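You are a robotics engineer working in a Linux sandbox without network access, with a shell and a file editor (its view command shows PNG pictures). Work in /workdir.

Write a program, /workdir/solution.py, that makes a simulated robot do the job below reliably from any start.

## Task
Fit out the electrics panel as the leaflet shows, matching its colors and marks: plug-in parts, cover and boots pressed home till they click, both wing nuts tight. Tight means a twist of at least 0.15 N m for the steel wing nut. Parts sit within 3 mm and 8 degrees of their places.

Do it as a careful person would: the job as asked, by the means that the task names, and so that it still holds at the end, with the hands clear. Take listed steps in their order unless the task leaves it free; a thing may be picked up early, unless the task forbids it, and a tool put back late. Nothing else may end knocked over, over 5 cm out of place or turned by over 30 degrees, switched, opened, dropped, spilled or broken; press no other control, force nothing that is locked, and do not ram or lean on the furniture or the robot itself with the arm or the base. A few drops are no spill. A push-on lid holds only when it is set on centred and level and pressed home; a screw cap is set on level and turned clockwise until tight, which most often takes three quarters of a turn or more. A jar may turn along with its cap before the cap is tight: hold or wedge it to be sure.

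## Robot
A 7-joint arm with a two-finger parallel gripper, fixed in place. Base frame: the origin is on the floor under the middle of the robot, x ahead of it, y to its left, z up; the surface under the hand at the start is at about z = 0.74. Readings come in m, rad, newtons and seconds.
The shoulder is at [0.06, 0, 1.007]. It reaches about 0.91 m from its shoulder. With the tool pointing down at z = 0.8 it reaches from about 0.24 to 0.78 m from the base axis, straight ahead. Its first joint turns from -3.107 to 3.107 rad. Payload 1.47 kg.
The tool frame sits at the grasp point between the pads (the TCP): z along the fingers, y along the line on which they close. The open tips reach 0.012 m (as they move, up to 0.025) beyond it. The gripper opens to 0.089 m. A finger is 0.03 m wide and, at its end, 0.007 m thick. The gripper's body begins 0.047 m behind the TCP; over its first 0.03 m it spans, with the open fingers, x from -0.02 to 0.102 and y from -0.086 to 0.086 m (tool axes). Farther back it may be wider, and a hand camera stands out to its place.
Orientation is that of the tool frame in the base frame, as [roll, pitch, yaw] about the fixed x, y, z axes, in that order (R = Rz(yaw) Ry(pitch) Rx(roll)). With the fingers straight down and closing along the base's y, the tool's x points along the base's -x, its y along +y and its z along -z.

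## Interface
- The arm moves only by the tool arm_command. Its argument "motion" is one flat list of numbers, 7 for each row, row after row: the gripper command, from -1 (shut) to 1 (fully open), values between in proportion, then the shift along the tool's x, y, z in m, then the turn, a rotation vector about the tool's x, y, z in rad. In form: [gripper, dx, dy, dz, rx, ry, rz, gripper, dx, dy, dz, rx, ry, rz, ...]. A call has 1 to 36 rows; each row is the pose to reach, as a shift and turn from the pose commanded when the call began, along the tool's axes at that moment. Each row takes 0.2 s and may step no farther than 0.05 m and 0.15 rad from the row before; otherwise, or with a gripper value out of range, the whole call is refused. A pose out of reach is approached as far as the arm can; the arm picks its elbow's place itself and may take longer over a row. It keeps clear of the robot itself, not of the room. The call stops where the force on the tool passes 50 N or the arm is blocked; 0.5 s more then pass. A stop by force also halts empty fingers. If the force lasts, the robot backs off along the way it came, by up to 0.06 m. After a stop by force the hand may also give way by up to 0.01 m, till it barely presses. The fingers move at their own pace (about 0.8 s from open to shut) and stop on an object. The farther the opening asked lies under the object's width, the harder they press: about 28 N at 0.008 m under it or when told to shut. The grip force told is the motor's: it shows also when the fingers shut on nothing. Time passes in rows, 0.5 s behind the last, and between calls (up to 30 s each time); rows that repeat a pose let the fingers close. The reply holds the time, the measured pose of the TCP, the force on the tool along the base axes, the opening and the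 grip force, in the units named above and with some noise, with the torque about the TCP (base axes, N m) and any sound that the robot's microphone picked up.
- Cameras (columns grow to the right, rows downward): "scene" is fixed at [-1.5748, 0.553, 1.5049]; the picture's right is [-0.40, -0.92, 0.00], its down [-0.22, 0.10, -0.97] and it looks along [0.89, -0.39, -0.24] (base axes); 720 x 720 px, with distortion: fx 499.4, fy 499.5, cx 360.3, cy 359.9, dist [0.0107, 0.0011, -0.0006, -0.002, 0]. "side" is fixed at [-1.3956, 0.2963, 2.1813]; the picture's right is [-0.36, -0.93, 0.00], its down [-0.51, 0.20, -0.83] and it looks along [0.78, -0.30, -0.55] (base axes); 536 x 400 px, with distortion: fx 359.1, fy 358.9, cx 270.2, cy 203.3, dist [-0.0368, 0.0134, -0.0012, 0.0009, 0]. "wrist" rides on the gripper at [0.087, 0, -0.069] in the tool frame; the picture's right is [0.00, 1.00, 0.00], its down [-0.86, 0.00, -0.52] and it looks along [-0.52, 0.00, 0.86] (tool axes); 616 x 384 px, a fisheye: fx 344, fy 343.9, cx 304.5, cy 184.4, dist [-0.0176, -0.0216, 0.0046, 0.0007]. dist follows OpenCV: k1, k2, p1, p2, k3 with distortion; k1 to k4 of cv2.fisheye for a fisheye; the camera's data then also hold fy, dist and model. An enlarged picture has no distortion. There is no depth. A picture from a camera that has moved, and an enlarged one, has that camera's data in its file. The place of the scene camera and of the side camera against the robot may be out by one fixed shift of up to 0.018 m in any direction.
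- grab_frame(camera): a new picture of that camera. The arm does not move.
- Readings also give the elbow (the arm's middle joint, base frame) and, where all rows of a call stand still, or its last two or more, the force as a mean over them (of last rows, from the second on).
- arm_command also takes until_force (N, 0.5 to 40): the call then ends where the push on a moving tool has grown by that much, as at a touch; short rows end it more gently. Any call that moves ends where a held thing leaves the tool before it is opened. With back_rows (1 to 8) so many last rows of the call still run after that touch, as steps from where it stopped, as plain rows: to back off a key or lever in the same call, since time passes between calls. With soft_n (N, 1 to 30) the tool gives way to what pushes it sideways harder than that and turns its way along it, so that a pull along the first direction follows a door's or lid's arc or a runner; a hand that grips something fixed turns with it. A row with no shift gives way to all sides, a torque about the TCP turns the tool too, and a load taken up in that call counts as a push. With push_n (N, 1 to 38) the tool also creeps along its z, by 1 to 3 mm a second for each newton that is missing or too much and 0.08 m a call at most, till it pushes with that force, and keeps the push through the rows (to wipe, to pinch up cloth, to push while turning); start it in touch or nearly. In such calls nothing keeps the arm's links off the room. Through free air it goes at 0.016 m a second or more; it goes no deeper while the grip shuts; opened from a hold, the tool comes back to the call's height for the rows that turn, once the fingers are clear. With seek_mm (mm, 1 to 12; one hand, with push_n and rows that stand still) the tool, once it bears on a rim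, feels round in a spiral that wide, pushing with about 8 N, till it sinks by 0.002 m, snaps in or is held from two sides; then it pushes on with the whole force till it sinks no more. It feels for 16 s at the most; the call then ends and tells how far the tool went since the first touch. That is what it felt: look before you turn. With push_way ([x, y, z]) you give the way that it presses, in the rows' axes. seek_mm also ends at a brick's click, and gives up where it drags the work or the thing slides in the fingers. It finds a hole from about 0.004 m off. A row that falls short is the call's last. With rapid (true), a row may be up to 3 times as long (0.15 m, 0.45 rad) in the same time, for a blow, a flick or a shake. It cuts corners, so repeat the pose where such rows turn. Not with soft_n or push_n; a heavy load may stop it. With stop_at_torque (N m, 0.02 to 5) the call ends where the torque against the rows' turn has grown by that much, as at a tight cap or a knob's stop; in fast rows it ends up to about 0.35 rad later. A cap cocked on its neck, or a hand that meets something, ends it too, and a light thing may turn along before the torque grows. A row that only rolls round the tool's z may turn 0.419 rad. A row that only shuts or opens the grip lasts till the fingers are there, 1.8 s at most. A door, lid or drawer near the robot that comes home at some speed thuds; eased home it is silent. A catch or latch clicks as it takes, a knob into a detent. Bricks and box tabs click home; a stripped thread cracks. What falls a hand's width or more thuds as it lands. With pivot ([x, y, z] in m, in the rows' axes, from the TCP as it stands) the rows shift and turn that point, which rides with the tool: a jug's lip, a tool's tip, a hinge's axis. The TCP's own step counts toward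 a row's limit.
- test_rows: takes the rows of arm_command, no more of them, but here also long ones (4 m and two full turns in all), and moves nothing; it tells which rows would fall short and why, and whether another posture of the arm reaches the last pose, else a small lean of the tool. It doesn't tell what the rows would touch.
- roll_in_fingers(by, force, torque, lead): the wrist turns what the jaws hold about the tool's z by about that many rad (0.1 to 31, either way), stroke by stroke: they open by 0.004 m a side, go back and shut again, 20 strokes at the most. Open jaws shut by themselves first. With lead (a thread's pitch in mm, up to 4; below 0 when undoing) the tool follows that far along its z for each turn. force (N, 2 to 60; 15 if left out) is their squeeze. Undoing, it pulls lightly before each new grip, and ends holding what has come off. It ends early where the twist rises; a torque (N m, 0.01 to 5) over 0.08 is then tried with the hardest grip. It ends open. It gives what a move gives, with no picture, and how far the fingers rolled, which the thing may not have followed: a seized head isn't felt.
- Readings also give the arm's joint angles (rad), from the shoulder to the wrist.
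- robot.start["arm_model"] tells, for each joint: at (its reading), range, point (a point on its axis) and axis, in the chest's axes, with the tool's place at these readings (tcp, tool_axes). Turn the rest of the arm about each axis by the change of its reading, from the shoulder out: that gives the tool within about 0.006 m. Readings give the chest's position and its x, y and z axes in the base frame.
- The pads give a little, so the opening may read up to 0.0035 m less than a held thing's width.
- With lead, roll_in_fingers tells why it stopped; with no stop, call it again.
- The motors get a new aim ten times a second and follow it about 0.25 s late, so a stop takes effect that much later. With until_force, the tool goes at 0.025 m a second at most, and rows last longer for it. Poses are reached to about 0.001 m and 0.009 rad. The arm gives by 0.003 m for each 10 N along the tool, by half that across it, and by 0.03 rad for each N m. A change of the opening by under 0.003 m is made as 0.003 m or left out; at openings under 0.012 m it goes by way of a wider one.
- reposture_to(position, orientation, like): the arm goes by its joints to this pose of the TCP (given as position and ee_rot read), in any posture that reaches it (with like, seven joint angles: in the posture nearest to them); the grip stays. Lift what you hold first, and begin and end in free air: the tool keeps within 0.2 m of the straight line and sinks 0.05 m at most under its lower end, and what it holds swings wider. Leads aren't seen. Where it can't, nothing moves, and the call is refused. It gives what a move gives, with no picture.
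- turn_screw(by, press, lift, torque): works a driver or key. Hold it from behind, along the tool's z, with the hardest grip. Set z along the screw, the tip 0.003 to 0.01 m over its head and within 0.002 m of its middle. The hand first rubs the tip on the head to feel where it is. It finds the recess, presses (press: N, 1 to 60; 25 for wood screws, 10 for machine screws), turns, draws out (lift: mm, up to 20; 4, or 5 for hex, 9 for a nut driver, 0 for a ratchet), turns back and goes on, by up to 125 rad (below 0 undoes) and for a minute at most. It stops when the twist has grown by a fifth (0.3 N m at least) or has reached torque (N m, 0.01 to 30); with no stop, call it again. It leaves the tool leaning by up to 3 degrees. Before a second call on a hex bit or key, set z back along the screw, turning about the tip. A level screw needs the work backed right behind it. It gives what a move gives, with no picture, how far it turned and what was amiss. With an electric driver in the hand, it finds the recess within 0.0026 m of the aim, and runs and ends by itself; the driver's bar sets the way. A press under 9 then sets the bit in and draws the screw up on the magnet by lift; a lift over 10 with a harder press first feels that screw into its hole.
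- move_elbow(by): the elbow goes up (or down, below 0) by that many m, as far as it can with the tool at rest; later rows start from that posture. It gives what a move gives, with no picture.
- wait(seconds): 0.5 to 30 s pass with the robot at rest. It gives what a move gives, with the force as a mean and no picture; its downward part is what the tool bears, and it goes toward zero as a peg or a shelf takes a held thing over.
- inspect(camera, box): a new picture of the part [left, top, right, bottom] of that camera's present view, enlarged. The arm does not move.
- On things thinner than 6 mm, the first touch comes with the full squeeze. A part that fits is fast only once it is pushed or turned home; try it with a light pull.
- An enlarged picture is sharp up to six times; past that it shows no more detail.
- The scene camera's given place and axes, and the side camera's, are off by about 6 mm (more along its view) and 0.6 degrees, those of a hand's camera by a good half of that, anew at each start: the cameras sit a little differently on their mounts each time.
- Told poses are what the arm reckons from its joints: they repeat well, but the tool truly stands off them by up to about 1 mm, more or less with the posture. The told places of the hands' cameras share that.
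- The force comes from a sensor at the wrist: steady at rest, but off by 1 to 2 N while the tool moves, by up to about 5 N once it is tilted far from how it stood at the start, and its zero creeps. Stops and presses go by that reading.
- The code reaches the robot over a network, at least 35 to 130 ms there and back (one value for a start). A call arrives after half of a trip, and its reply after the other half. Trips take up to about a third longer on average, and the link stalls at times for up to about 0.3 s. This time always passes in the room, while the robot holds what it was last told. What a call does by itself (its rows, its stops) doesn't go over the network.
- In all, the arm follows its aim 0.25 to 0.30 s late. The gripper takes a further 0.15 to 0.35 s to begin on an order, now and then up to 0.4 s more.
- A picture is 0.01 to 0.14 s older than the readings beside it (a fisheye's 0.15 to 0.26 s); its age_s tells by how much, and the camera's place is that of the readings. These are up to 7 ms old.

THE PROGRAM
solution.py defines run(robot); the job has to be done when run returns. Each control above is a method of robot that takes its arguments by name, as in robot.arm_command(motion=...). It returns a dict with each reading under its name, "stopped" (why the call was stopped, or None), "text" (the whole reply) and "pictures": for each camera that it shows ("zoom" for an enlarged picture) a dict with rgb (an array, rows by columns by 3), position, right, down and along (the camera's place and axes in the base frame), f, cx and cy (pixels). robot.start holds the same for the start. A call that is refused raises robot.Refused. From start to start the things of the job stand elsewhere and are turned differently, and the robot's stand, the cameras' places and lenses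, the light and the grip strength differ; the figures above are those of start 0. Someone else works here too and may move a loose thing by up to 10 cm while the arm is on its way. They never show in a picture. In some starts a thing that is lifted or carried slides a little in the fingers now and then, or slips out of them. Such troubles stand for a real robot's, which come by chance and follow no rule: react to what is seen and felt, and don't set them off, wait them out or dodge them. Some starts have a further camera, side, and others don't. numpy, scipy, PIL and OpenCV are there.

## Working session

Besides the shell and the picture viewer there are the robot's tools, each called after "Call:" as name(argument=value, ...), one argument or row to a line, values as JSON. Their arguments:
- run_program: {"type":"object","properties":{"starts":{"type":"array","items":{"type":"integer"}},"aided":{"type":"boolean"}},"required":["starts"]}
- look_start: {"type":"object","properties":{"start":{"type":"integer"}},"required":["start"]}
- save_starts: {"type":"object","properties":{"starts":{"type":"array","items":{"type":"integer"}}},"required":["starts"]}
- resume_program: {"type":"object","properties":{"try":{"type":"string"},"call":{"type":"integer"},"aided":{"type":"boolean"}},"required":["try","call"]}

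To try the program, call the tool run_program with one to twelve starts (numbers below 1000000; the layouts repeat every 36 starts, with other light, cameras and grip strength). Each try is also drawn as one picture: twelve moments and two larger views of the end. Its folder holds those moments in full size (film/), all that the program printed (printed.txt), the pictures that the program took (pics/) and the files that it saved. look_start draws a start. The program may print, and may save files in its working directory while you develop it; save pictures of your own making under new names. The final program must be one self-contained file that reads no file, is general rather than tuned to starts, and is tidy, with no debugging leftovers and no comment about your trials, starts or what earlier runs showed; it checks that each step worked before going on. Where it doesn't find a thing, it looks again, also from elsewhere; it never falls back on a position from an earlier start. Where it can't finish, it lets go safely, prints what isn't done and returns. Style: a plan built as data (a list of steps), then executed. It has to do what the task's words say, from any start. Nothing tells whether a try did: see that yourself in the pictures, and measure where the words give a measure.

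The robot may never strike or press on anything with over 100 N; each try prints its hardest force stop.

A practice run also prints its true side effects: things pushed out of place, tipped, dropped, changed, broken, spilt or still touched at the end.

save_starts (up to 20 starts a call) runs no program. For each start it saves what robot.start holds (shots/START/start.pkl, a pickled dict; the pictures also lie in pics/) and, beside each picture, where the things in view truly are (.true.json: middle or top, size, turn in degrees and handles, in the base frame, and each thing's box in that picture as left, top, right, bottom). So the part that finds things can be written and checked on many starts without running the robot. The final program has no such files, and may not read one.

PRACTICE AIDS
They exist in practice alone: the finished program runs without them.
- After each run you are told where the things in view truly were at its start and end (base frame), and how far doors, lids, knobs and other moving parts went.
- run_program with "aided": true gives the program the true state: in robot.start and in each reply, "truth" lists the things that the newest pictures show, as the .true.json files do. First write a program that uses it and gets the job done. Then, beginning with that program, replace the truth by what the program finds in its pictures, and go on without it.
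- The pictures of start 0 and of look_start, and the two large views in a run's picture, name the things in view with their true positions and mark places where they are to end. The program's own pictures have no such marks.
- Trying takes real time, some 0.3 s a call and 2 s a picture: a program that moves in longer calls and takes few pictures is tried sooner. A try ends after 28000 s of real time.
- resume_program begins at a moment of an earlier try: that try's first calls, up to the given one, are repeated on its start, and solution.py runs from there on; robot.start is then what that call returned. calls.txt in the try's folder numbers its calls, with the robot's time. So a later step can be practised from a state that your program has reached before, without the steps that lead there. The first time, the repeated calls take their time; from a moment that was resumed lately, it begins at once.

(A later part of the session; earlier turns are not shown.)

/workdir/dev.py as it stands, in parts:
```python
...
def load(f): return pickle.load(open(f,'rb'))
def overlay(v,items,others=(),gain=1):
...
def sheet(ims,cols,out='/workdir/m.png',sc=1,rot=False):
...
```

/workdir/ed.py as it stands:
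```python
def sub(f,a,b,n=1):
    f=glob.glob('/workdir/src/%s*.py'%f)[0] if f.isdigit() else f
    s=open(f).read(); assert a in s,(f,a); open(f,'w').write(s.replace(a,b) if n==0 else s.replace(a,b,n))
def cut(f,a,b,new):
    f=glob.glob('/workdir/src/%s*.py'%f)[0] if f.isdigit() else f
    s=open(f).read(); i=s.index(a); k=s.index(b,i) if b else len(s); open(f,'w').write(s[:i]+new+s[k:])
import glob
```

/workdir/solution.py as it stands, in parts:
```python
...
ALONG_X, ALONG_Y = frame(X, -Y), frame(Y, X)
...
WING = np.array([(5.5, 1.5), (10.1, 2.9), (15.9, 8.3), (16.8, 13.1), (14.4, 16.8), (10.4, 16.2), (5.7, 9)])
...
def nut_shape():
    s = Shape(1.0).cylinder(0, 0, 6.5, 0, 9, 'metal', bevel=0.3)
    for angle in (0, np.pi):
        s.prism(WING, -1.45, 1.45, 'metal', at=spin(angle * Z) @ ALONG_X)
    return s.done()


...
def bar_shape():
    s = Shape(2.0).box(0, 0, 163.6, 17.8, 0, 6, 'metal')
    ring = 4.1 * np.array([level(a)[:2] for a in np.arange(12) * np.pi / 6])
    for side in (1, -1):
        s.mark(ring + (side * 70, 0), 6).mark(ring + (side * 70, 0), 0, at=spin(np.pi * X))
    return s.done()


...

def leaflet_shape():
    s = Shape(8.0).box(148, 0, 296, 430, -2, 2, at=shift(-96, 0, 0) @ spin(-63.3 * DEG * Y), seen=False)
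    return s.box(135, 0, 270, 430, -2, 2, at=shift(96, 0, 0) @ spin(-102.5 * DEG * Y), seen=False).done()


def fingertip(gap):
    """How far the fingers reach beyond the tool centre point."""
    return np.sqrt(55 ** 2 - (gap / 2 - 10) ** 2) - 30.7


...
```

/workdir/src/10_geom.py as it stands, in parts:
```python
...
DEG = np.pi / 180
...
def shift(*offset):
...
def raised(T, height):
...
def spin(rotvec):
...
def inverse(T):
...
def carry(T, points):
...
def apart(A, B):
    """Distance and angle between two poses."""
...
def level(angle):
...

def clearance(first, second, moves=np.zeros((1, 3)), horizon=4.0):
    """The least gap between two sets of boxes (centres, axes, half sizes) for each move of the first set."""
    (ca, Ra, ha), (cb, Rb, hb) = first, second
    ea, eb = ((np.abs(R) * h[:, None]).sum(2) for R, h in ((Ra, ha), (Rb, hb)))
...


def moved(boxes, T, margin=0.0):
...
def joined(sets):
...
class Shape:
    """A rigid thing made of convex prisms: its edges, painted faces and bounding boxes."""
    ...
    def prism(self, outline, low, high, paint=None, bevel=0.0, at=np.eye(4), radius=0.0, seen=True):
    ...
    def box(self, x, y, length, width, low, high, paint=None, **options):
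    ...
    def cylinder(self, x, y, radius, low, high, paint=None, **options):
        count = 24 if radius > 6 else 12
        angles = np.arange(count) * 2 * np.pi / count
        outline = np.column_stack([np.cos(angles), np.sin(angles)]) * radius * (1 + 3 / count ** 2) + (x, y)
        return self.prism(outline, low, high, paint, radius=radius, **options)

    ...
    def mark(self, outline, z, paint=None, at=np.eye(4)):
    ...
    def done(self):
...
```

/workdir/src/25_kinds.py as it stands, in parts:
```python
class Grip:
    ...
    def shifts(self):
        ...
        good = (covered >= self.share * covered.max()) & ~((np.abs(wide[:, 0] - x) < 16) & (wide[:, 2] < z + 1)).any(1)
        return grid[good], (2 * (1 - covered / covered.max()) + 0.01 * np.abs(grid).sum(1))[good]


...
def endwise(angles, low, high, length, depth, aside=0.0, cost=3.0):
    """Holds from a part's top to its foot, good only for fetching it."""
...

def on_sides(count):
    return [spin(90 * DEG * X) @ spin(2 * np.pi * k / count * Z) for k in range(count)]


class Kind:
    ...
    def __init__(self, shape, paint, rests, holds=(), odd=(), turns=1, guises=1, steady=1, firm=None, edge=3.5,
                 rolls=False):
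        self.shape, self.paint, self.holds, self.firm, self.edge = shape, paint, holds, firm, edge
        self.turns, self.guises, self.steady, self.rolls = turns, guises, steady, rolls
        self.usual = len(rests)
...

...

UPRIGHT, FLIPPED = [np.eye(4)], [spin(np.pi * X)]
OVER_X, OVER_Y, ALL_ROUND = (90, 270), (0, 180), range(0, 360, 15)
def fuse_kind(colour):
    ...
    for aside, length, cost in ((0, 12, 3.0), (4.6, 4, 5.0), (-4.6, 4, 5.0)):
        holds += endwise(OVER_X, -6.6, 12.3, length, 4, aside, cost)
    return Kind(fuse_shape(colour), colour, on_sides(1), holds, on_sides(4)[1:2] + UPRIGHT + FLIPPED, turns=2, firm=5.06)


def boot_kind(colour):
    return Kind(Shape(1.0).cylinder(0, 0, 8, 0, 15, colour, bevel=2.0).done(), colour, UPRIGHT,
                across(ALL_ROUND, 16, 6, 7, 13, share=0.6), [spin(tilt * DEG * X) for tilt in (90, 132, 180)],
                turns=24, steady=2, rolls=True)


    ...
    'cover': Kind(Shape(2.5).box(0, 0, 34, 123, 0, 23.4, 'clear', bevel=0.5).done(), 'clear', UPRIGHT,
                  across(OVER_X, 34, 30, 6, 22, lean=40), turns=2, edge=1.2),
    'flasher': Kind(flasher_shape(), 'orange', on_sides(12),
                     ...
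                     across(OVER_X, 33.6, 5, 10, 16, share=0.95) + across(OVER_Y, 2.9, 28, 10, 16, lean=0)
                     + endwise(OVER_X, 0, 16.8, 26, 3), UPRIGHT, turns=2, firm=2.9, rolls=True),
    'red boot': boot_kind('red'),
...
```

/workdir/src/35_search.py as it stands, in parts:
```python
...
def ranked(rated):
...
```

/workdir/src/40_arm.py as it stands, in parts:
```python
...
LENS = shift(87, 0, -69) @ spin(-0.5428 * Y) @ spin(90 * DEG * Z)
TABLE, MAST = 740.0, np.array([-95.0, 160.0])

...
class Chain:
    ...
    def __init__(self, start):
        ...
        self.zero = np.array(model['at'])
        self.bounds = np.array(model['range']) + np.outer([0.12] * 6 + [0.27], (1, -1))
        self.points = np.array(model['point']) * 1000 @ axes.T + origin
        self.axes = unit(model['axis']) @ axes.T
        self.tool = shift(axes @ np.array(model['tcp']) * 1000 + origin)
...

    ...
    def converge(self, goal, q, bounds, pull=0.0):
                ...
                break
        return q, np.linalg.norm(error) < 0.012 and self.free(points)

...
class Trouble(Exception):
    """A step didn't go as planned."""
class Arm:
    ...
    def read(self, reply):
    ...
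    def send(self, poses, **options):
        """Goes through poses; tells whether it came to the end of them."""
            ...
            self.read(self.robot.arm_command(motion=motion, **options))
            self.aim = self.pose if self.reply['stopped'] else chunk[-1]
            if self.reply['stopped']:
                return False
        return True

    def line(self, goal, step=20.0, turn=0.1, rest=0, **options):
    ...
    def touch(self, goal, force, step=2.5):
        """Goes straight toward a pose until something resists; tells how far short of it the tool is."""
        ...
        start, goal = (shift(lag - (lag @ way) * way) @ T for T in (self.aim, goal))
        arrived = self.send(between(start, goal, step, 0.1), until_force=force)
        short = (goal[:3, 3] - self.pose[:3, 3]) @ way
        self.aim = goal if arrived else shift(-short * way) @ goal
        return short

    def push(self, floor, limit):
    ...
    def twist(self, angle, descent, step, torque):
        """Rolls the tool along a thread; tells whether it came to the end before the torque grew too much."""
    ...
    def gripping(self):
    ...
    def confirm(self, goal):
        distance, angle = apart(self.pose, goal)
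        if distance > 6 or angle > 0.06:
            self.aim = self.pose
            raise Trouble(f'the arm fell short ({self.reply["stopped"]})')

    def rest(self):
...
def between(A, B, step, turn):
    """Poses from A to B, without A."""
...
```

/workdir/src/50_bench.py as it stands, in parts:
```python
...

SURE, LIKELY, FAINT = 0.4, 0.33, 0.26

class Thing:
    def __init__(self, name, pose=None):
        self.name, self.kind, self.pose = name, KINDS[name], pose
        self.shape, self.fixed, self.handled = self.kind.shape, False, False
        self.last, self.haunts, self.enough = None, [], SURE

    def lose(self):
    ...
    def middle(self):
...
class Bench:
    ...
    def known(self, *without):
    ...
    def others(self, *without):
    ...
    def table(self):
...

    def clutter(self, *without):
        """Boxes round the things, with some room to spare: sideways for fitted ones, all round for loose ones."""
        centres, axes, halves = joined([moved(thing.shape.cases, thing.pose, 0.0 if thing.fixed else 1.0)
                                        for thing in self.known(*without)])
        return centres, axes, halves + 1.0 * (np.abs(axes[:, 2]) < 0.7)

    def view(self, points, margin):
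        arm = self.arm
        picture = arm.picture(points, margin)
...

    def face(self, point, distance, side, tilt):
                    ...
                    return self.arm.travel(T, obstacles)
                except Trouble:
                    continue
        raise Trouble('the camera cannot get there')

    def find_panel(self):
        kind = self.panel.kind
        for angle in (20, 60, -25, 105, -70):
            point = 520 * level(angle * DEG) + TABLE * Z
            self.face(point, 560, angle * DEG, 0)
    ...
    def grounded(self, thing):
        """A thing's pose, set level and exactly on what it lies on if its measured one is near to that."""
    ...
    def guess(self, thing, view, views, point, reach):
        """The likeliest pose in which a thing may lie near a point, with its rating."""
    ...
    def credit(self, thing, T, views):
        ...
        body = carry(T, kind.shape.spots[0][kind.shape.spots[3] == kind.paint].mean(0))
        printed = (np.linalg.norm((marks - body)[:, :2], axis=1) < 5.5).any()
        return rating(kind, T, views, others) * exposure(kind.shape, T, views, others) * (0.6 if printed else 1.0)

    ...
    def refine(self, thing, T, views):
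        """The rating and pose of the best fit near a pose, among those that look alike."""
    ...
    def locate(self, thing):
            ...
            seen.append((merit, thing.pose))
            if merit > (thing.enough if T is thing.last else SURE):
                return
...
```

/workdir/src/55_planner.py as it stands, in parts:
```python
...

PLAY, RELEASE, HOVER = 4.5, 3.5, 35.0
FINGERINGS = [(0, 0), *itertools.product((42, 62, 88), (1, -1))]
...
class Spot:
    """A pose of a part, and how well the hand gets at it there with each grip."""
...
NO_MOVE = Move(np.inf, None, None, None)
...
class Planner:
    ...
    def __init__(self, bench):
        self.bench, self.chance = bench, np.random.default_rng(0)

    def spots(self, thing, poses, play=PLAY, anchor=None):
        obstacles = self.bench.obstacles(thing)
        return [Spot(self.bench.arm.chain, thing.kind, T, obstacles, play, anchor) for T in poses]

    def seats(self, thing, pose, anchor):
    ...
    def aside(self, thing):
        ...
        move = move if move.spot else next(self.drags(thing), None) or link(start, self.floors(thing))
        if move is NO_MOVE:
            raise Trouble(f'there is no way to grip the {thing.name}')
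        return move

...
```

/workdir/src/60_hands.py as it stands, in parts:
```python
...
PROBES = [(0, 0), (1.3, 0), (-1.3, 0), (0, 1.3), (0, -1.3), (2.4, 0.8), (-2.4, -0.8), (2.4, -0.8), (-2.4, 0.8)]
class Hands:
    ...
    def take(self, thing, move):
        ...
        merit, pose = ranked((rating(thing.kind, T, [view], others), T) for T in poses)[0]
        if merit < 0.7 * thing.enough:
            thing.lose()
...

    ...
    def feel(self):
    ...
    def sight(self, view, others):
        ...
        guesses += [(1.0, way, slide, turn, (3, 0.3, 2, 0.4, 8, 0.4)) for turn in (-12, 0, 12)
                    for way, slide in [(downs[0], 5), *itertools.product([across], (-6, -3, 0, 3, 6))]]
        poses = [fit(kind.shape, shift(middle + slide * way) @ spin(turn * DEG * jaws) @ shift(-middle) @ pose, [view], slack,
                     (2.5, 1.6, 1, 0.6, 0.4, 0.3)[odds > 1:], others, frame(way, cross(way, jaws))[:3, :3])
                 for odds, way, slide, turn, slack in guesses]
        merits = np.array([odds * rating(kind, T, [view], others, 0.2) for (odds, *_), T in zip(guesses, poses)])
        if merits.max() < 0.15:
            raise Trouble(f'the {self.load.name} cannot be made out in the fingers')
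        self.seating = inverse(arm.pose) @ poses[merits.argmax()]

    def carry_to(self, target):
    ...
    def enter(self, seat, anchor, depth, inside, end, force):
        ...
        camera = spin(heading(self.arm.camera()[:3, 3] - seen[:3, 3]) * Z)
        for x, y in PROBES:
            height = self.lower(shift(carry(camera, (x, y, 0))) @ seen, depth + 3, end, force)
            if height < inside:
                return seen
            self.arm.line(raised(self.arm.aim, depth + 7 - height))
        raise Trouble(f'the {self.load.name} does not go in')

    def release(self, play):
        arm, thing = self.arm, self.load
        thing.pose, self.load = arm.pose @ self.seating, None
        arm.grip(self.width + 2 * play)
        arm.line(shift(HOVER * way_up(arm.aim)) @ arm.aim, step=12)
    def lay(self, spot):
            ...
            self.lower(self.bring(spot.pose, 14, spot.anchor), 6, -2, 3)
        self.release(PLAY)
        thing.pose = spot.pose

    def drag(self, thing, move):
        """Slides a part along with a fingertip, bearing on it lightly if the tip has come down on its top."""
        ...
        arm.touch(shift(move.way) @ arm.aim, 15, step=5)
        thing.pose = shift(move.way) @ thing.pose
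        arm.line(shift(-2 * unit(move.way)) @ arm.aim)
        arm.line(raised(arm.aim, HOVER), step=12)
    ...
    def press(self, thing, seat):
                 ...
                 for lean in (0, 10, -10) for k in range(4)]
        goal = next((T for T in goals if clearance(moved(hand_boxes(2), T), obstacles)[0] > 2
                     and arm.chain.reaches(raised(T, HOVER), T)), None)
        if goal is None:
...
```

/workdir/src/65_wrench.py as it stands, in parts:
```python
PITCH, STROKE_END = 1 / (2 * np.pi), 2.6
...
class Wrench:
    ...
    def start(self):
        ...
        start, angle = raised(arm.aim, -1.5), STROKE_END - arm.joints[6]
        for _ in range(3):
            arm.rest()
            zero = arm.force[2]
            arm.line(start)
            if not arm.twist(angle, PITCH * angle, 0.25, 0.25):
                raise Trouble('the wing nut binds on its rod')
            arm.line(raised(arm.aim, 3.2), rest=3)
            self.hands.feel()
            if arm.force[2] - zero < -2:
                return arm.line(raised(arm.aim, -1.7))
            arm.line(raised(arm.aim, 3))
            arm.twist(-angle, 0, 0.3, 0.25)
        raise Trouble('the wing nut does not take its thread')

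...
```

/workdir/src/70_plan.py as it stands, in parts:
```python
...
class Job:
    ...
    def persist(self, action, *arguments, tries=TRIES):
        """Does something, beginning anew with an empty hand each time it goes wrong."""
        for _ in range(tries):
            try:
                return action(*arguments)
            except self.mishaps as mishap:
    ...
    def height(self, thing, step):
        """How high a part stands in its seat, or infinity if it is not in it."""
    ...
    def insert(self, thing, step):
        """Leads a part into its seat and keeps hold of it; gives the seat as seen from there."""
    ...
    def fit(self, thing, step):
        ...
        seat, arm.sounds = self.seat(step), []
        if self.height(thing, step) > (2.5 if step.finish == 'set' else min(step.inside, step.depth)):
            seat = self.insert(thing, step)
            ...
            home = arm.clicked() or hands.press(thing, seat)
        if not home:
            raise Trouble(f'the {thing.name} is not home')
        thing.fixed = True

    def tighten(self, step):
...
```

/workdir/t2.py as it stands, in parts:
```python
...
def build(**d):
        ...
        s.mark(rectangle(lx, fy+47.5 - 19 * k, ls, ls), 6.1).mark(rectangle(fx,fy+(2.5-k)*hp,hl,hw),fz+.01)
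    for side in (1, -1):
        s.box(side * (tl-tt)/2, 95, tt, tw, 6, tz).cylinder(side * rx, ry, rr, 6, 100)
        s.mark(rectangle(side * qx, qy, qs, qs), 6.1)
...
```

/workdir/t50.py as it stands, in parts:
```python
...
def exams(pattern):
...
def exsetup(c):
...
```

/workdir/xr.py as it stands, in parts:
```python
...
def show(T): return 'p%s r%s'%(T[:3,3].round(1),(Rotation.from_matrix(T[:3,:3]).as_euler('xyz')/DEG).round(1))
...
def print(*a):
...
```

```bash
cd /workdir; cat > e.py <<'E'
exec(open('/workdir/ed.py').read())
# nut: bore rings and further rests
sub('20',"""        s.prism(WING, -1.45, 1.45, 'metal', at=spin(angle * Z) @ ALONG_X)
    return s.done()""","""        s.prism(WING, -1.45, 1.45, 'metal', at=spin(angle * Z) @ ALONG_X)
    return s.mark(ring(3.5), 9).mark(ring(3.5), 0, at=spin(np.pi * X)).done()""")
sub('20',"""    ring = 4.1 * np.array([level(a)[:2] for a in np.arange(12) * np.pi / 6])
    for side in (1, -1):
        s.mark(ring + (side * 70, 0), 6).mark(ring + (side * 70, 0), 0, at=spin(np.pi * X))""","""    for side in (1, -1):
        s.mark(ring(4.1) + (side * 70, 0), 6).mark(ring(4.1) + (side * 70, 0), 0, at=spin(np.pi * X))""")
sub('10',"def clearance(","""def ring(radius, count=12):
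    return radius * np.array([level(angle)[:2] for angle in np.arange(count) * 2 * np.pi / count])


def clearance(""")
sub('10',"""        angles = np.arange(count) * 2 * np.pi / count
        outline = np.column_stack([np.cos(angles), np.sin(angles)]) * radius * (1 + 3 / count ** 2) + (x, y)
""","""        outline = ring(radius * (1 + 3 / count ** 2), count) + (x, y)
""")
sub('25',"+ endwise(OVER_X, 0, 16.8, 26, 3), UPRIGHT, turns=2, firm=2.9, rolls=True),",
 "+ endwise(OVER_X, 0, 16.8, 26, 3), UPRIGHT + tilted(122, 180), turns=2, firm=2.9, rolls=True),")
sub('25',"[spin(tilt * DEG * X) for tilt in (90, 132, 180)],","tilted(90, 132, 180),")
sub('25',"def on_sides(count):","""def tilted(*angles):
    return [spin(angle * DEG * X) for angle in angles]


def on_sides(count):""")
sub('25',"[np.eye(4)], [spin(np.pi * X)]","tilted(0), tilted(180)")
sub('25',"endwise(OVER_X, -6.6, 12.3, length, 4, aside, cost)","endwise(OVER_X, -6.6, 12.3, length, 5, aside, cost)")
sub('25',"""                 rolls=False):""","""                 rolls=False, elusive=False):""")
sub('25',"self.turns, self.guises, self.steady, self.rolls = turns, guises, steady, rolls","self.turns, self.guises, self.steady, self.rolls, self.elusive = turns, guises, steady, rolls, elusive")
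sub('25',"on_sides(4)[1:2] + UPRIGHT + FLIPPED, turns=2, firm=5.06)","on_sides(4)[1:2] + UPRIGHT + FLIPPED,\n                turns=2, firm=5.06, elusive=True)")
sub('25',"turns=2, edge=1.2),","turns=2, edge=1.2, elusive=True),")
sub('25',"(2 * (1 - covered / covered.max())","((3 if min(self.size) < 3 else 2) * (1 - covered / covered.max())")
# leaflet: solid and with room to spare
cut('20',"def leaflet_shape():","def fingertip",'''def leaflet_shape():
    s = Shape(8.0).box(8, 0, 150, 440, 0, 80, seen=False).box(22, 0, 84, 440, 80, 170, seen=False)
    for foot, length, slope in ((-96, 296, 63.3), (96, 270, 102.5)):
        s.box(length / 2, 0, length, 440, -5, 5, at=shift(foot, 0, 0) @ spin(-slope * DEG * Y), seen=False)
    return s.done()


''')
# arm
sub('40',"""np.outer([0.12] * 6 + [0.27], (1, -1))
""","""np.outer([0.12] * 6 + [0.27], (1, -1))
        self.bounds[3, 0] = LEAST_BEND
""")
sub('40',"TABLE, MAST = 740.0, np.array([-95.0, 160.0])","TABLE, MAST, LEAST_BEND = 740.0, np.array([-95.0, 160.0]), 0.62")
sub('40',"np.linalg.norm(error) < 0.012","np.linalg.norm(error) < 0.009")
sub('40',"""            self.aim = self.pose if self.reply['stopped'] else chunk[-1]
            if self.reply['stopped']:
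                return False
""","""            if self.reply['stopped'] or 'out of reach' in self.reply['text']:
                self.aim = self.pose
                return False
            self.aim = chunk[-1]
""")
sub('40',"""        arrived = self.send(between(start, goal, step, 0.1), until_force=force)
        short = (goal[:3, 3] - self.pose[:3, 3]) @ way
        self.aim = goal if arrived else shift(-short * way) @ goal
""","""        self.send(between(start, goal, step, 0.1), until_force=force)
        short = (goal[:3, 3] - self.pose[:3, 3]) @ way
        if self.reply['stopped']:
            self.aim = shift(-short * way) @ goal
""")
sub('40',"        if distance > 6 or angle > 0.06:\n","        if distance > 6 or angle > 0.06 or self.reply['stopped']:\n")
# bench
sub('50',"SURE, LIKELY, FAINT = 0.4, 0.33, 0.26","SURE, LIKELY, FAINT, GLIMPSE = 0.4, 0.33, 0.26, 0.19")
sub('50',"""        self.shape, self.fixed, self.handled = self.kind.shape, False, False
        self.last, self.haunts, self.enough = None, [], SURE""","""        self.shape, self.fixed, self.handled, self.jammed = self.kind.shape, False, False, False
        self.last, self.haunts, self.guesses, self.enough = None, [], [], SURE""")
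cut('50',"    def clutter(","    def view(",'''    def clutter(self, *without):
        """Boxes round the things, with some room to spare sideways: more for loose ones than for fitted ones."""
        things = self.known(*without)
        centres, axes, halves = joined([moved(thing.shape.cases, thing.pose) for thing in things])
        spare = np.concatenate([[1.0 if thing.fixed else 2.0] * len(thing.shape.corners) for thing in things])
        return centres, axes, halves + spare[:, None] * (np.abs(axes[:, 2]) < 0.95)

''')
sub('50',"printed = (np.linalg.norm((marks - body)[:, :2], axis=1) < 5.5).any()","printed = (np.linalg.norm((marks - body) * (1, 1, 0.15), axis=1) < 5.6).any()")
cut('50',"            if merit > (thing.enough if T is thing.last else SURE):",None,'''            expected = T is thing.last and np.linalg.norm(thing.middle() - carry(T, thing.shape.middle)) < 5
            if merit > (thing.enough if expected else max(thing.enough, LIKELY) if T is thing.last else SURE):
                return
            thing.pose = None
        faint = [(merit * 0.7 ** sum(apart(T, old)[0] < 10 for old in thing.guesses), T) for merit, T in seen if merit > FAINT]
        if not faint:
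            raise Trouble(f'the {thing.name} is nowhere to be seen')
        thing.pose = ranked(faint)[0][1]
        thing.guesses.append(thing.pose)
''')
# planner
sub('55',"""        self.bench, self.chance = bench, np.random.default_rng(0)

    def spots(self, thing, poses, play=PLAY, anchor=None):
        obstacles = self.bench.obstacles(thing)
        return [Spot(self.bench.arm.chain, thing.kind, T, obstacles, play, anchor) for T in poses]
""","""        self.bench, self.chance, self.whim = bench, np.random.default_rng(0), 0.0

    def spots(self, thing, poses, play=PLAY, anchor=None):
        \"\"\"Spots at these poses; the fingertips may graze what is below them, and a whim makes retries differ.\"\"\"
        obstacles = moved(self.bench.obstacles(thing), shift(-GRAZE * Z))
        spots = [Spot(self.bench.arm.chain, thing.kind, T, obstacles, play, anchor) for T in poses]
        for spot in spots:
            spot.effort += self.whim * self.chance.random(len(spot.effort))
        return spots
""")
sub('55',"PLAY, RELEASE, HOVER = 4.5, 3.5, 35.0","PLAY, RELEASE, HOVER, GRAZE = 4.5, 3.5, 35.0, 1.1")
# hands
sub('60',"if merit < 0.7 * thing.enough:","if merit < 0.7 * GLIMPSE:")
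sub('60',"""                    for way, slide in [(downs[0], 5), *itertools.product([across], (-6, -3, 0, 3, 6))]]
""","""                    for way, slide in [(downs[0], 5), *itertools.product([across], (-6, -3, 0, 3, 6))]]
        guesses = guesses[:1] if kind.elusive else guesses
""")
sub('60',"""        if merits.max() < 0.15:
            raise Trouble(f'the {self.load.name} cannot be made out in the fingers')
        self.seating = inverse(arm.pose) @ poses[merits.argmax()]
""","""        if merits.max() > 0.15:
            self.seating = inverse(arm.pose) @ poses[merits.argmax()]
""")
sub('60',"        for x, y in PROBES:\n","        for x, y in PROBES if anchor.fixed else PROBES[:5]:\n")
sub('60',"self.arm.line(raised(self.arm.aim, depth + 7 - height))","self.arm.line(raised(self.arm.aim, max(depth + 7 - height, 3)))")
sub('60',"        thing.pose, self.load = arm.pose @ self.seating, None\n","        thing.pose, thing.enough, self.load = arm.pose @ self.seating, GLIMPSE, None\n")
sub('60',"        thing.pose = shift(move.way) @ thing.pose\n","        thing.pose, thing.enough = shift(move.way) @ thing.pose, LIKELY\n")
sub('60',"obstacles)[0] > 2\n","obstacles)[0] > 0.5\n")
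sub('60',"""                except Trouble:
                    continue
                break
        if arm.gripping():
            arm.touch(raised(arm.aim, self.bench.table() - arm.aim[2, 3]), 4, step=3)
""","""                except Trouble:
                    if arm.gripping():
                        continue
                break
        if not arm.gripping():
            return thing.haunts.insert(0, arm.pose[:3, 3])
        arm.touch(raised(arm.aim, self.bench.table() - arm.aim[2, 3]), 4, step=3)
""")
sub('60',"""        self.release(PLAY)
        thing.lose()
""","""        self.release(PLAY)
        thing.enough = LIKELY
        thing.lose()
""")
cut('65',"        for _ in range(3):\n            arm.rest()","        raise Trouble('the wing nut does not take","""        for _ in range(3):
            arm.line(start)
            if not arm.twist(angle, PITCH * angle, 0.25, 0.25):
                raise Trouble('the wing nut binds on its rod')
            before = arm.pose[2, 3]
            arm.line(raised(arm.aim, 6), rest=3)
            self.hands.feel()
            if arm.pose[2, 3] - before < 1.2:
                return arm.line(raised(arm.aim, -4.5))
            arm.twist(-angle, 0, 0.3, 0.25)
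""")
sub('70',"""        for _ in range(tries):
            try:
""","""        for attempt in range(tries):
            self.planner.whim = min(0.5 * attempt, 2.0)
            try:
""")
sub('70',"        if self.height(thing, step) > (2.5","        if thing.jammed or self.height(thing, step) > (2.5")
sub('70',"""        if not home:
            raise Trouble(f'the {thing.name} is not home')
        thing.fixed = True
""","""        thing.fixed, thing.jammed = home, not home
        if not home:
            raise Trouble(f'the {thing.name} is not home')
""")
E
python3 e.py; cat t40.py; cat t52.py; grep -h -A3 "stop_at_torque" runs/049_start{93,101}/log.txt | grep -A1 'arm2[0-9] ' | grep -B1 arm4 | sed -E 's/ +/ /g; s/\[ /[/g' | cut -c1-120 | head -14
```

```text
# offline rehearsal of the whole plan: t40.py layouts...
exec(open('dev.py').read())
def desc(T): return 'L%d%s'%(round(np.arccos(np.clip(-T[2,2],-1,1))/DEG),'u' if T[2,0]>0.02 else 'd' if T[2,0]<-0.02 else '')+('R%d'%(np.arcsin(T[2,1])/DEG) if abs(T[2,1])>0.05 else '')
def ideal(j):
    a,b,h=j.arm,j.bench,j.hands; L=j.L=[]
    def go(T):
        q=a.chain.solve(T,a.joints)
        if q is None: q=a.chain.solve(T)
        if q is None: raise Trouble('line out of reach')
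        a.aim=a.pose=T; a.joints=q
    def rep(q,goal,depth=2): a.joints=q; a.aim=a.pose=a.chain.forward(q)[0]
    a.reposture=rep; a.line=lambda T,**k:go(T); a.confirm=lambda T:None
    def grip(o): a.opening=a.gap=o
    a.grip=grip; a.touch=lambda T,*x,**k:(go(T),3.0)[1]; a.push=lambda *x:True; a.clicked=lambda:False
    def examine(t):
        middle=t.middle(); lying=abs(t.pose[2,2])<0.7; side=heading(t.pose[:3,2] if lying else middle)
        for w in(side,side+100*DEG*np.sign(np.sin(heading(middle)-side)+1e-9)): b.face(middle,190+1.5*t.shape.radius,w,32*DEG)
        return 0.7
    b.examine=examine; b.locate=examine
    def take(t,m):
        goal=t.pose@m.hold; up=way_up(goal); a.grip(m.width+2*PLAY); a.travel(shift(HOVER*up)@goal,b.obstacles()); go(goal); a.grip(m.width); go(shift(HOVER*up)@goal)
        L.append('%.1f w%.0f %s>%s'%(m.cost,m.width,desc(goal),desc(m.spot.pose@m.hold))); j.cost=max(j.cost,m.cost)
        h.load,h.width,h.seating=t,m.width,inverse(m.hold); t.lose(); t.handled=True
    h.take=take; h.feel=lambda:None
    def lay(s): h.carry_to(raised(s.pose,14)); go(s.pose@inverse(h.seating)); h.release(PLAY)
    def enter(seat,anchor,depth,inside,end,force): h.carry_to(raised(seat,depth+9)); go(raised(seat,max(end,0))@inverse(h.seating)); return seat
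    h.lay,h.enter=lay,enter
    def nudge(t,n):
        a.grip(n.gap); a.travel(raised(n.hand,HOVER),b.obstacles()); go(n.hand); go(shift(n.way)@n.hand); go(raised(a.aim,HOVER)); L.append('NUDGE %s%s %s g%d %s'%(t.name,carry(inverse(b.panel.pose),t.middle()).round(),desc(n.hand),n.gap,(n.way@b.panel.pose[:3,:3]).round()[:2])); e=t.middle()+n.way; t.pose=frame(level(heading(t.pose[:3,0])),Z,np.r_[e[:2],b.floor(t,e)])@t.kind.rests[0]
    h.drag=nudge
    w=j.wrench; w.start=lambda:L.append('J7 %.1f'%a.joints[6]); w.run_down=lambda z:None; w.tighten=lambda t:None; a.twist=lambda *x:True
    def grasp(nut):
        goal=w.wound_back(nut.kind.twins(nut.pose),NUT_HOLD)@NUT_HOLD; a.grip(16); a.travel(raised(goal,HOVER),b.obstacles()); go(goal); h.load,h.width,h.seating=nut,2.9,inverse(NUT_HOLD)
    w.grasp=grasp; j.persist=lambda f,*x,**k:f(*x)
def rehearse(n,verbose=False):
    j=state('lay/%02d.pkl'%n); ideal(j); b=j.bench; P=inverse(b.panel.pose); t0=time.process_time(); out=[]
    for t in b.things[3:]:
        if t.pose is not None: t.pose=b.grounded(t)
    for k,s in enumerate(PLAN):
        j.L.clear(); j.cost=0; part=getattr(s,'part','clear'); t=next((t for t in b.things if t.name==part and not t.fixed),None)
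        if isinstance(s,Fit) and t.pose is None: t.pose,t.fixed=j.seat(s),True; continue
        p=t and t.pose
        try: j.do(s); bad=''
        except Trouble as e:
            bad='FAIL '+str(e)[:22]
            if t: t.pose,t.fixed=j.seat(s),True
            j.hands.load=None; j.arm.aim=j.arm.pose=hand_pose((450,100,1100),0); j.arm.joints=j.arm.chain.solve(j.arm.aim)
        hops=len([l for l in j.L if l[0]!='J'])
        if bad or verbose or j.cost>9 or hops>(3 if part.endswith(('fuse','nut','clear')) else 2) or any('NUDGE' in l for l in j.L):
            out.append('\n   %d %s %s r%.0f %s %s'%(k,part,'' if p is None else carry(P,p[:3,3]).round().astype(int),0 if p is None else np.hypot(p[0,3]-60,p[1,3]),' | '.join(j.L),bad))
    print('lay',n,'cpu%.0f'%(time.process_time()-t0),''.join(out),flush=True)
if __name__=='__main__':
    for n in sys.argv[1:]: rehearse(int(n.strip('v')),n.endswith('v'))
exec(open('t50.py').read().split("if __name__=='__main__':\n    E=")[0])
E=[c for c in exams(sys.argv[1]) if c['tilt'] is not None and c['merit']>0.3][int(sys.argv[2])::2]; n=0; M=collections.defaultdict(list)
for c in E:
    j,t,V=exsetup(c); true=t.middle()+c['err']; t0=np.arccos(np.clip(t.pose[2,2],-1,1))/DEG
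    m,t.pose=j.bench.refine(t,t.pose,V); t.pose=j.bench.grounded(t); tilt=np.arccos(np.clip(t.pose[2,2],-1,1))/DEG; e=true-t.middle(); M[c['name'].split()[-1]].append(m)
    if abs(tilt-c['tilt'])>5 or np.linalg.norm(e[:2])>2.2 or abs(e[2])>3: print(c['dir'][-3:],c['views'],c['name'],'%.2f>%.2f'%(c['merit'],m),'tilt %.0f>%.0f true %d'%(t0,tilt,c['tilt']),c['err'],e.round(1),flush=True)
print(len(E),{k:np.percentile(v,(0,10,50)).round(2).tolist() for k,v in M.items()})
 #1669 t2259 arm20 {'stop_at_torque': 0.25} p[70.2 94.9 142.3] F[-2.2 -1.2 4.4] M[0.04 -0.05 0.02] g2.8 
 #1670 t2260 arm4 p[70.2 94.9 142.3] F[-0.6 0. -1.7] M[0.11 -0.09 -0.02] g2.8 
--
 #1843 t2521 arm21 {'stop_at_torque': 0.25} p[-69.9 95.3 142.1] F[-1.5 -2. 5.1] M[0.04 -0.03 0.03] g2.8 
 #1844 t2522 arm4 p[-69.9 95.3 142.2] F[0. 0.5 -4.6] M[0.22 -0.06 -0.01] g2.8 
--
 #1525 t2063 arm21 {'stop_at_torque': 0.25} p[70. 94.7 141.9] F[-2.9 -3.1 4.3] M[-0.08 0.1 0.06] g2.9 
 #1526 t2064 arm4 p[70. 94.7 141.9] F[0.5 -2.2 -3. ] M[0. 0. 0.06] g2.9 
--
 #1658 t2277 arm21 {'stop_at_torque': 0.25} p[-70.3 94.1 142.3] F[1.3 -2.4 -1.2] M[-0.1 0.1 0.06] g2.9 
 #1659 t2278 arm4 p[-70.3 94.1 142.3] F[4.2 -1.1 -8.1] M[-0.09 -0.02 0.06] g2.9 
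```

```bash
cd /workdir; cat > e.py <<'E'
exec(open('/workdir/ed.py').read())
sub('65',"raised(arm.aim, 6), rest=3","raised(arm.aim, 5), rest=3")
sub('65',"before < 1.2:\n                return arm.line(raised(arm.aim, -4.5))","before < 0.8:\n                return arm.line(raised(arm.aim, -3.5))")
cut('50',"        faint = [",None,"""        faint = [(merit * 0.7 ** sum(apart(T, old)[0] < 10 for old in thing.guesses), merit, T)
                 for merit, T in seen if merit > FAINT]
        if not faint:
            raise Trouble(f'the {thing.name} is nowhere to be seen')
        _, merit, thing.pose = ranked(faint)[0]
        thing.guesses.append(thing.pose)
        thing.enough = 0.85 * merit
""")
sub('55',"""        if move is NO_MOVE:
""","""        if move is NO_MOVE:
            thing.enough = SURE
""")
E
python3 e.py; cat > t53.py <<'E'
# replay whole examine (refine + guess) on nut cases
exec(open('t50.py').read().split("if __name__=='__main__':\n    E=")[0])
E=[c for c in exams(sys.argv[1]) if c['tilt'] is not None and sys.argv[2] in c['name']]
for c in E:
    j,t,V=exsetup(c); b=j.bench; true=t.middle()+c['err']; t.handled=True; middle=t.middle()
    m,t.pose=b.refine(t,t.pose,V)
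    if m<0.6:
        o=b.refine(t,b.guess(t,V[0],V,middle,0.7*t.shape.radius)[1],V)
        if o[0]>m+0.06: m,t.pose=o
    t.pose=b.grounded(t); tilt=np.arccos(np.clip(t.pose[2,2],-1,1))/DEG; e=true-t.middle()
    print(c['dir'][-3:],c['views'][0],'%.2f>%.2f'%(c['merit'],m),'tilt %.0f true %d'%(tilt,c['tilt']),e.round(1) if np.linalg.norm(e)<20 else 'MIRAGE',flush=True)
E
(python3 t53.py '049_*' nut > a.txt 2>&1 &) ; python3 t40.py 0 1 2 3 4 5 6 7 8 9 10 11 2>&1 | cut -c1-260; cat a.txt | paste - - 
```

```text
lay 0 cpu22 
lay 1 cpu17 
lay 2 cpu18 
lay 3 cpu15 
lay 4 cpu21 
lay 5 cpu26 
   0 clear  r0 NUDGE red fuse[  56. -161.   10.] L0 g0 [ -6. -22.] | 1.1 w19 L0>L0 
   4 relay [101 -75  14] r651 0.7 w28 L10d>L10d | 2.4 w28 L20d>L70u | 0.1 w28 L0>L0 
lay 6 cpu12 
   13 pad [ 82 406  16] r617  FAIL there is no free way
lay 7 cpu15 
   6 green fuse [  30 -162    2] r528 8.5 w19 L40u>L40u FAIL there is no free way
lay 8 cpu17 
lay 9 cpu12 
lay 10 cpu17 
lay 11 cpu36 
   0 clear  r0 NUDGE blue fuse[ 21. -38.   9.] L0 g42 [  0. -98.] | 1.1 w19 L0>L0 | NUDGE wing nut[-114.  101.    7.] L0 g88 [-16.  16.] | 0.1 w34 L0>L0 
   12 cover [ 172 -130   -1] r782 NUDGE cover[ 172. -130.   11.] L35u g62 [-37.  37.] | 1.1 w34 L20u>L20u 
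101 118 0.58>0.64 tilt 90 true 90 [-0.3 -1.2 -0.9]	101 132 0.28>0.45 tilt 121 true 122 [-0.1 -1.1 -0.3]
101 144 0.30>0.45 tilt 120 true 122 [-0.  -1.2 -0.4]	101 150 0.04>0.08 tilt 90 true 90 MIRAGE
101 156 0.31>0.48 tilt 120 true 122 [-0.2 -1.2 -0.3]	101 193 0.03>0.08 tilt 0 true 90 MIRAGE
101 1477 0.52>0.57 tilt 90 true 90 [ 0.1 -1.1 -0.9]	101 1503 0.52>0.60 tilt 0 true 0 [-0.6 -0.3  0.2]
101 1572 0.50>0.51 tilt 121 true 122 [ 0.  -1.2 -0.2]	101 1585 0.58>0.67 tilt 90 true 90 [-0.1 -1.3 -0.9]
101 1609 0.67>0.72 tilt 90 true 90 [ 0.1 -0.8 -1. ]	101 1636 0.51>0.59 tilt 0 true 0 [-0.4 -0.7  0.2]
t72 1284 0.64>0.68 tilt 90 true 90 [ 1.3 -0.1 -0.3]	t72 1308 0.40>0.73 tilt 90 true 90 [ 0.9  0.1 -0.3]
t72 1333 0.33>0.58 tilt 0 true 0 [0.4 0.1 0.8]	t72 1345 0.21>0.26 tilt 90 true 0 [-0.  -5.8  2.7]
t72 1351 0.06>0.11 tilt 90 true 90 MIRAGE	t72 1357 0.32>0.58 tilt 0 true 0 [ 0.3 -0.1  0.8]
t72 1393 0.29>0.55 tilt 0 true 0 [0.2 0.1 0.8]	t72 1399 0.04>0.18 tilt 90 true 0 MIRAGE
t72 1417 0.09>0.21 tilt 0 true 180 MIRAGE	t72 1429 0.19>0.23 tilt 90 true 180 MIRAGE
t72 1435 0.23>0.28 tilt 90 true 180 MIRAGE	t72 1441 0.09>0.28 tilt 180 true 180 [-7.3 -6.1  0.7]
t72 1453 0.27>0.31 tilt 0 true 180 [ 0.5 -0.2 -6.5]	t72 1459 0.06>0.10 tilt 90 true 90 MIRAGE
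t72 1465 0.28>0.31 tilt 90 true 180 MIRAGE	t72 1501 0.05>0.19 tilt 90 true 180 MIRAGE
t72 1507 0.10>0.15 tilt 90 true 180 MIRAGE	t72 1513 0.14>0.16 tilt 90 true 180 MIRAGE
t72 1527 0.20>0.25 tilt 90 true 180 MIRAGE	t72 1539 0.25>0.31 tilt 0 true 180 [ 0.4 -0.2 -6.3]
t72 1545 0.26>0.30 tilt 90 true 180 MIRAGE	t72 1551 0.13>0.33 tilt 90 true 180 MIRAGE
t72 1587 0.09>0.14 tilt 90 true 180 MIRAGE	t72 1593 0.10>0.15 tilt 90 true 180 MIRAGE
t72 1599 0.21>0.25 tilt 90 true 180 MIRAGE	t72 1606 0.31>0.64 tilt 90 true 180 MIRAGE
t72 1612 0.24>0.30 tilt 90 true 180 MIRAGE	t83 112 0.59>0.63 tilt 90 true 90 [-1.  -0.4 -1.4]
t83 130 0.60>0.64 tilt 90 true 90 [-0.1 -0.5 -1.4]	t83 145 0.66>0.74 tilt 90 true 90 [ 0.1 -0.3 -1.5]
t84 84 0.60>0.65 tilt 90 true 90 [-0.5  1.2 -0.6]	t84 99 0.63>0.68 tilt 90 true 90 [-0.5  0.7 -0.6]
t84 1442 0.58>0.67 tilt 90 true 90 [-0.   0.3 -0.6]	t84 1469 0.47>0.57 tilt 0 true 0 [0.4 1.  0.3]
t84 1514 0.38>0.41 tilt 0 true 0 [-0.7  0.9  0.5]	t84 1590 0.64>0.71 tilt 90 true 90 [-0.1  0.7 -0.6]
t84 1615 0.70>0.76 tilt 90 true 90 [-0.5  0.4 -0.8]	t84 1641 0.27>0.50 tilt 0 true 0 [0.1 0.5 0.1]
t84 1653 0.26>0.49 tilt 0 true 0 [0.1 0.5 0.1]	t84 1690 0.17>0.21 tilt 90 true 0 MIRAGE
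t84 1696 0.16>0.23 tilt 90 true 0 MIRAGE	t93 1548 0.58>0.65 tilt 90 true 90 [-0.4  0.9 -0.9]
t93 1574 0.28>0.54 tilt 0 true 0 [-0.4  0.3  0.1]	t93 1586 0.19>0.20 tilt 90 true 0 MIRAGE
t93 1592 0.18>0.24 tilt 90 true 0 MIRAGE	t93 1598 0.06>0.10 tilt 90 true 0 MIRAGE
t93 1635 0.11>0.15 tilt 90 true 0 MIRAGE	t93 1641 0.13>0.17 tilt 90 true 0 MIRAGE
t93 1647 0.20>0.24 tilt 90 true 0 MIRAGE	t93 1721 0.50>0.58 tilt 90 true 90 [-0.7  0.5 -0.9]
t93 1747 0.27>0.53 tilt 0 true 0 [0.3 0.2 0.1]	t93 1759 0.12>0.18 tilt 90 true 0 MIRAGE
t93 1765 0.09>0.16 tilt 90 true 0 MIRAGE	t93 1773 0.08>0.13 tilt 90 true 0 MIRAGE
t93 1809 0.05>0.14 tilt 90 true 0 MIRAGE	t93 1815 0.12>0.15 tilt 90 true 0 MIRAGE
t93 1821 0.24>0.27 tilt 90 true 0 MIRAGE	t95 123 0.50>0.55 tilt 90 true 90 [ 0.7  1.  -1.4]
t95 150 0.59>0.63 tilt 90 true 90 [ 0.2  0.3 -1.4]	
```

```bash
cd /workdir; cat > /tmp/a.py <<'E'
exec(open('/workdir/t50.py').read().split("if __name__=='__main__':\n    E=")[0])
ims=[]
for c in exams('049_start72'):
    if c['views'][0] in(1453,1606,1551,1465):
        j,t,V=exsetup(c); b=j.bench; t.handled=True; middle=t.middle()
        m,T=b.refine(t,t.pose,V); o=b.refine(t,b.guess(t,V[0],V,middle,0.7*t.shape.radius)[1],V)
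        f=b.refine(t,T@shift(0,0,9)@spin(np.pi*X),V)
        print(c['views'],m,o[0],f[0],show(inverse(b.panel.pose)@o[1]))
        B=ranked([(m,T),o,f])[0][1]
        ims+=[cv2.resize(overlay(v,[(t.shape,B)],b.others(t)),(400,400)) for v in V]
sheet(ims,4,rot=True)
E
python3 /tmp/a.py
```

```text
(1453, 1456) 0.3075780670327869 0.18024524154429622 0.47484913381718924 p=[-40.86 -55.43  12.18] r=[90.05 -1.82 94.17]
(1465, 1468) 0.3082575600965299 0.3138741186003496 0.14326760275710448 p=[-20.79  90.63  99.29] r=[90.04 -7.58 45.58]
(1551, 1554) 0.1822597114899055 0.3279721292474986 0.1488258776103027 p=[-19.03  90.43  99.28] r=[90.03 -8.11 39.98]
(1606, 1609) 0.641591894612794 0.2631570020050724 0.09180577457556793 p=[-9.51 16.61 57.65] r=[90.03 -3.76 39.9 ]
```

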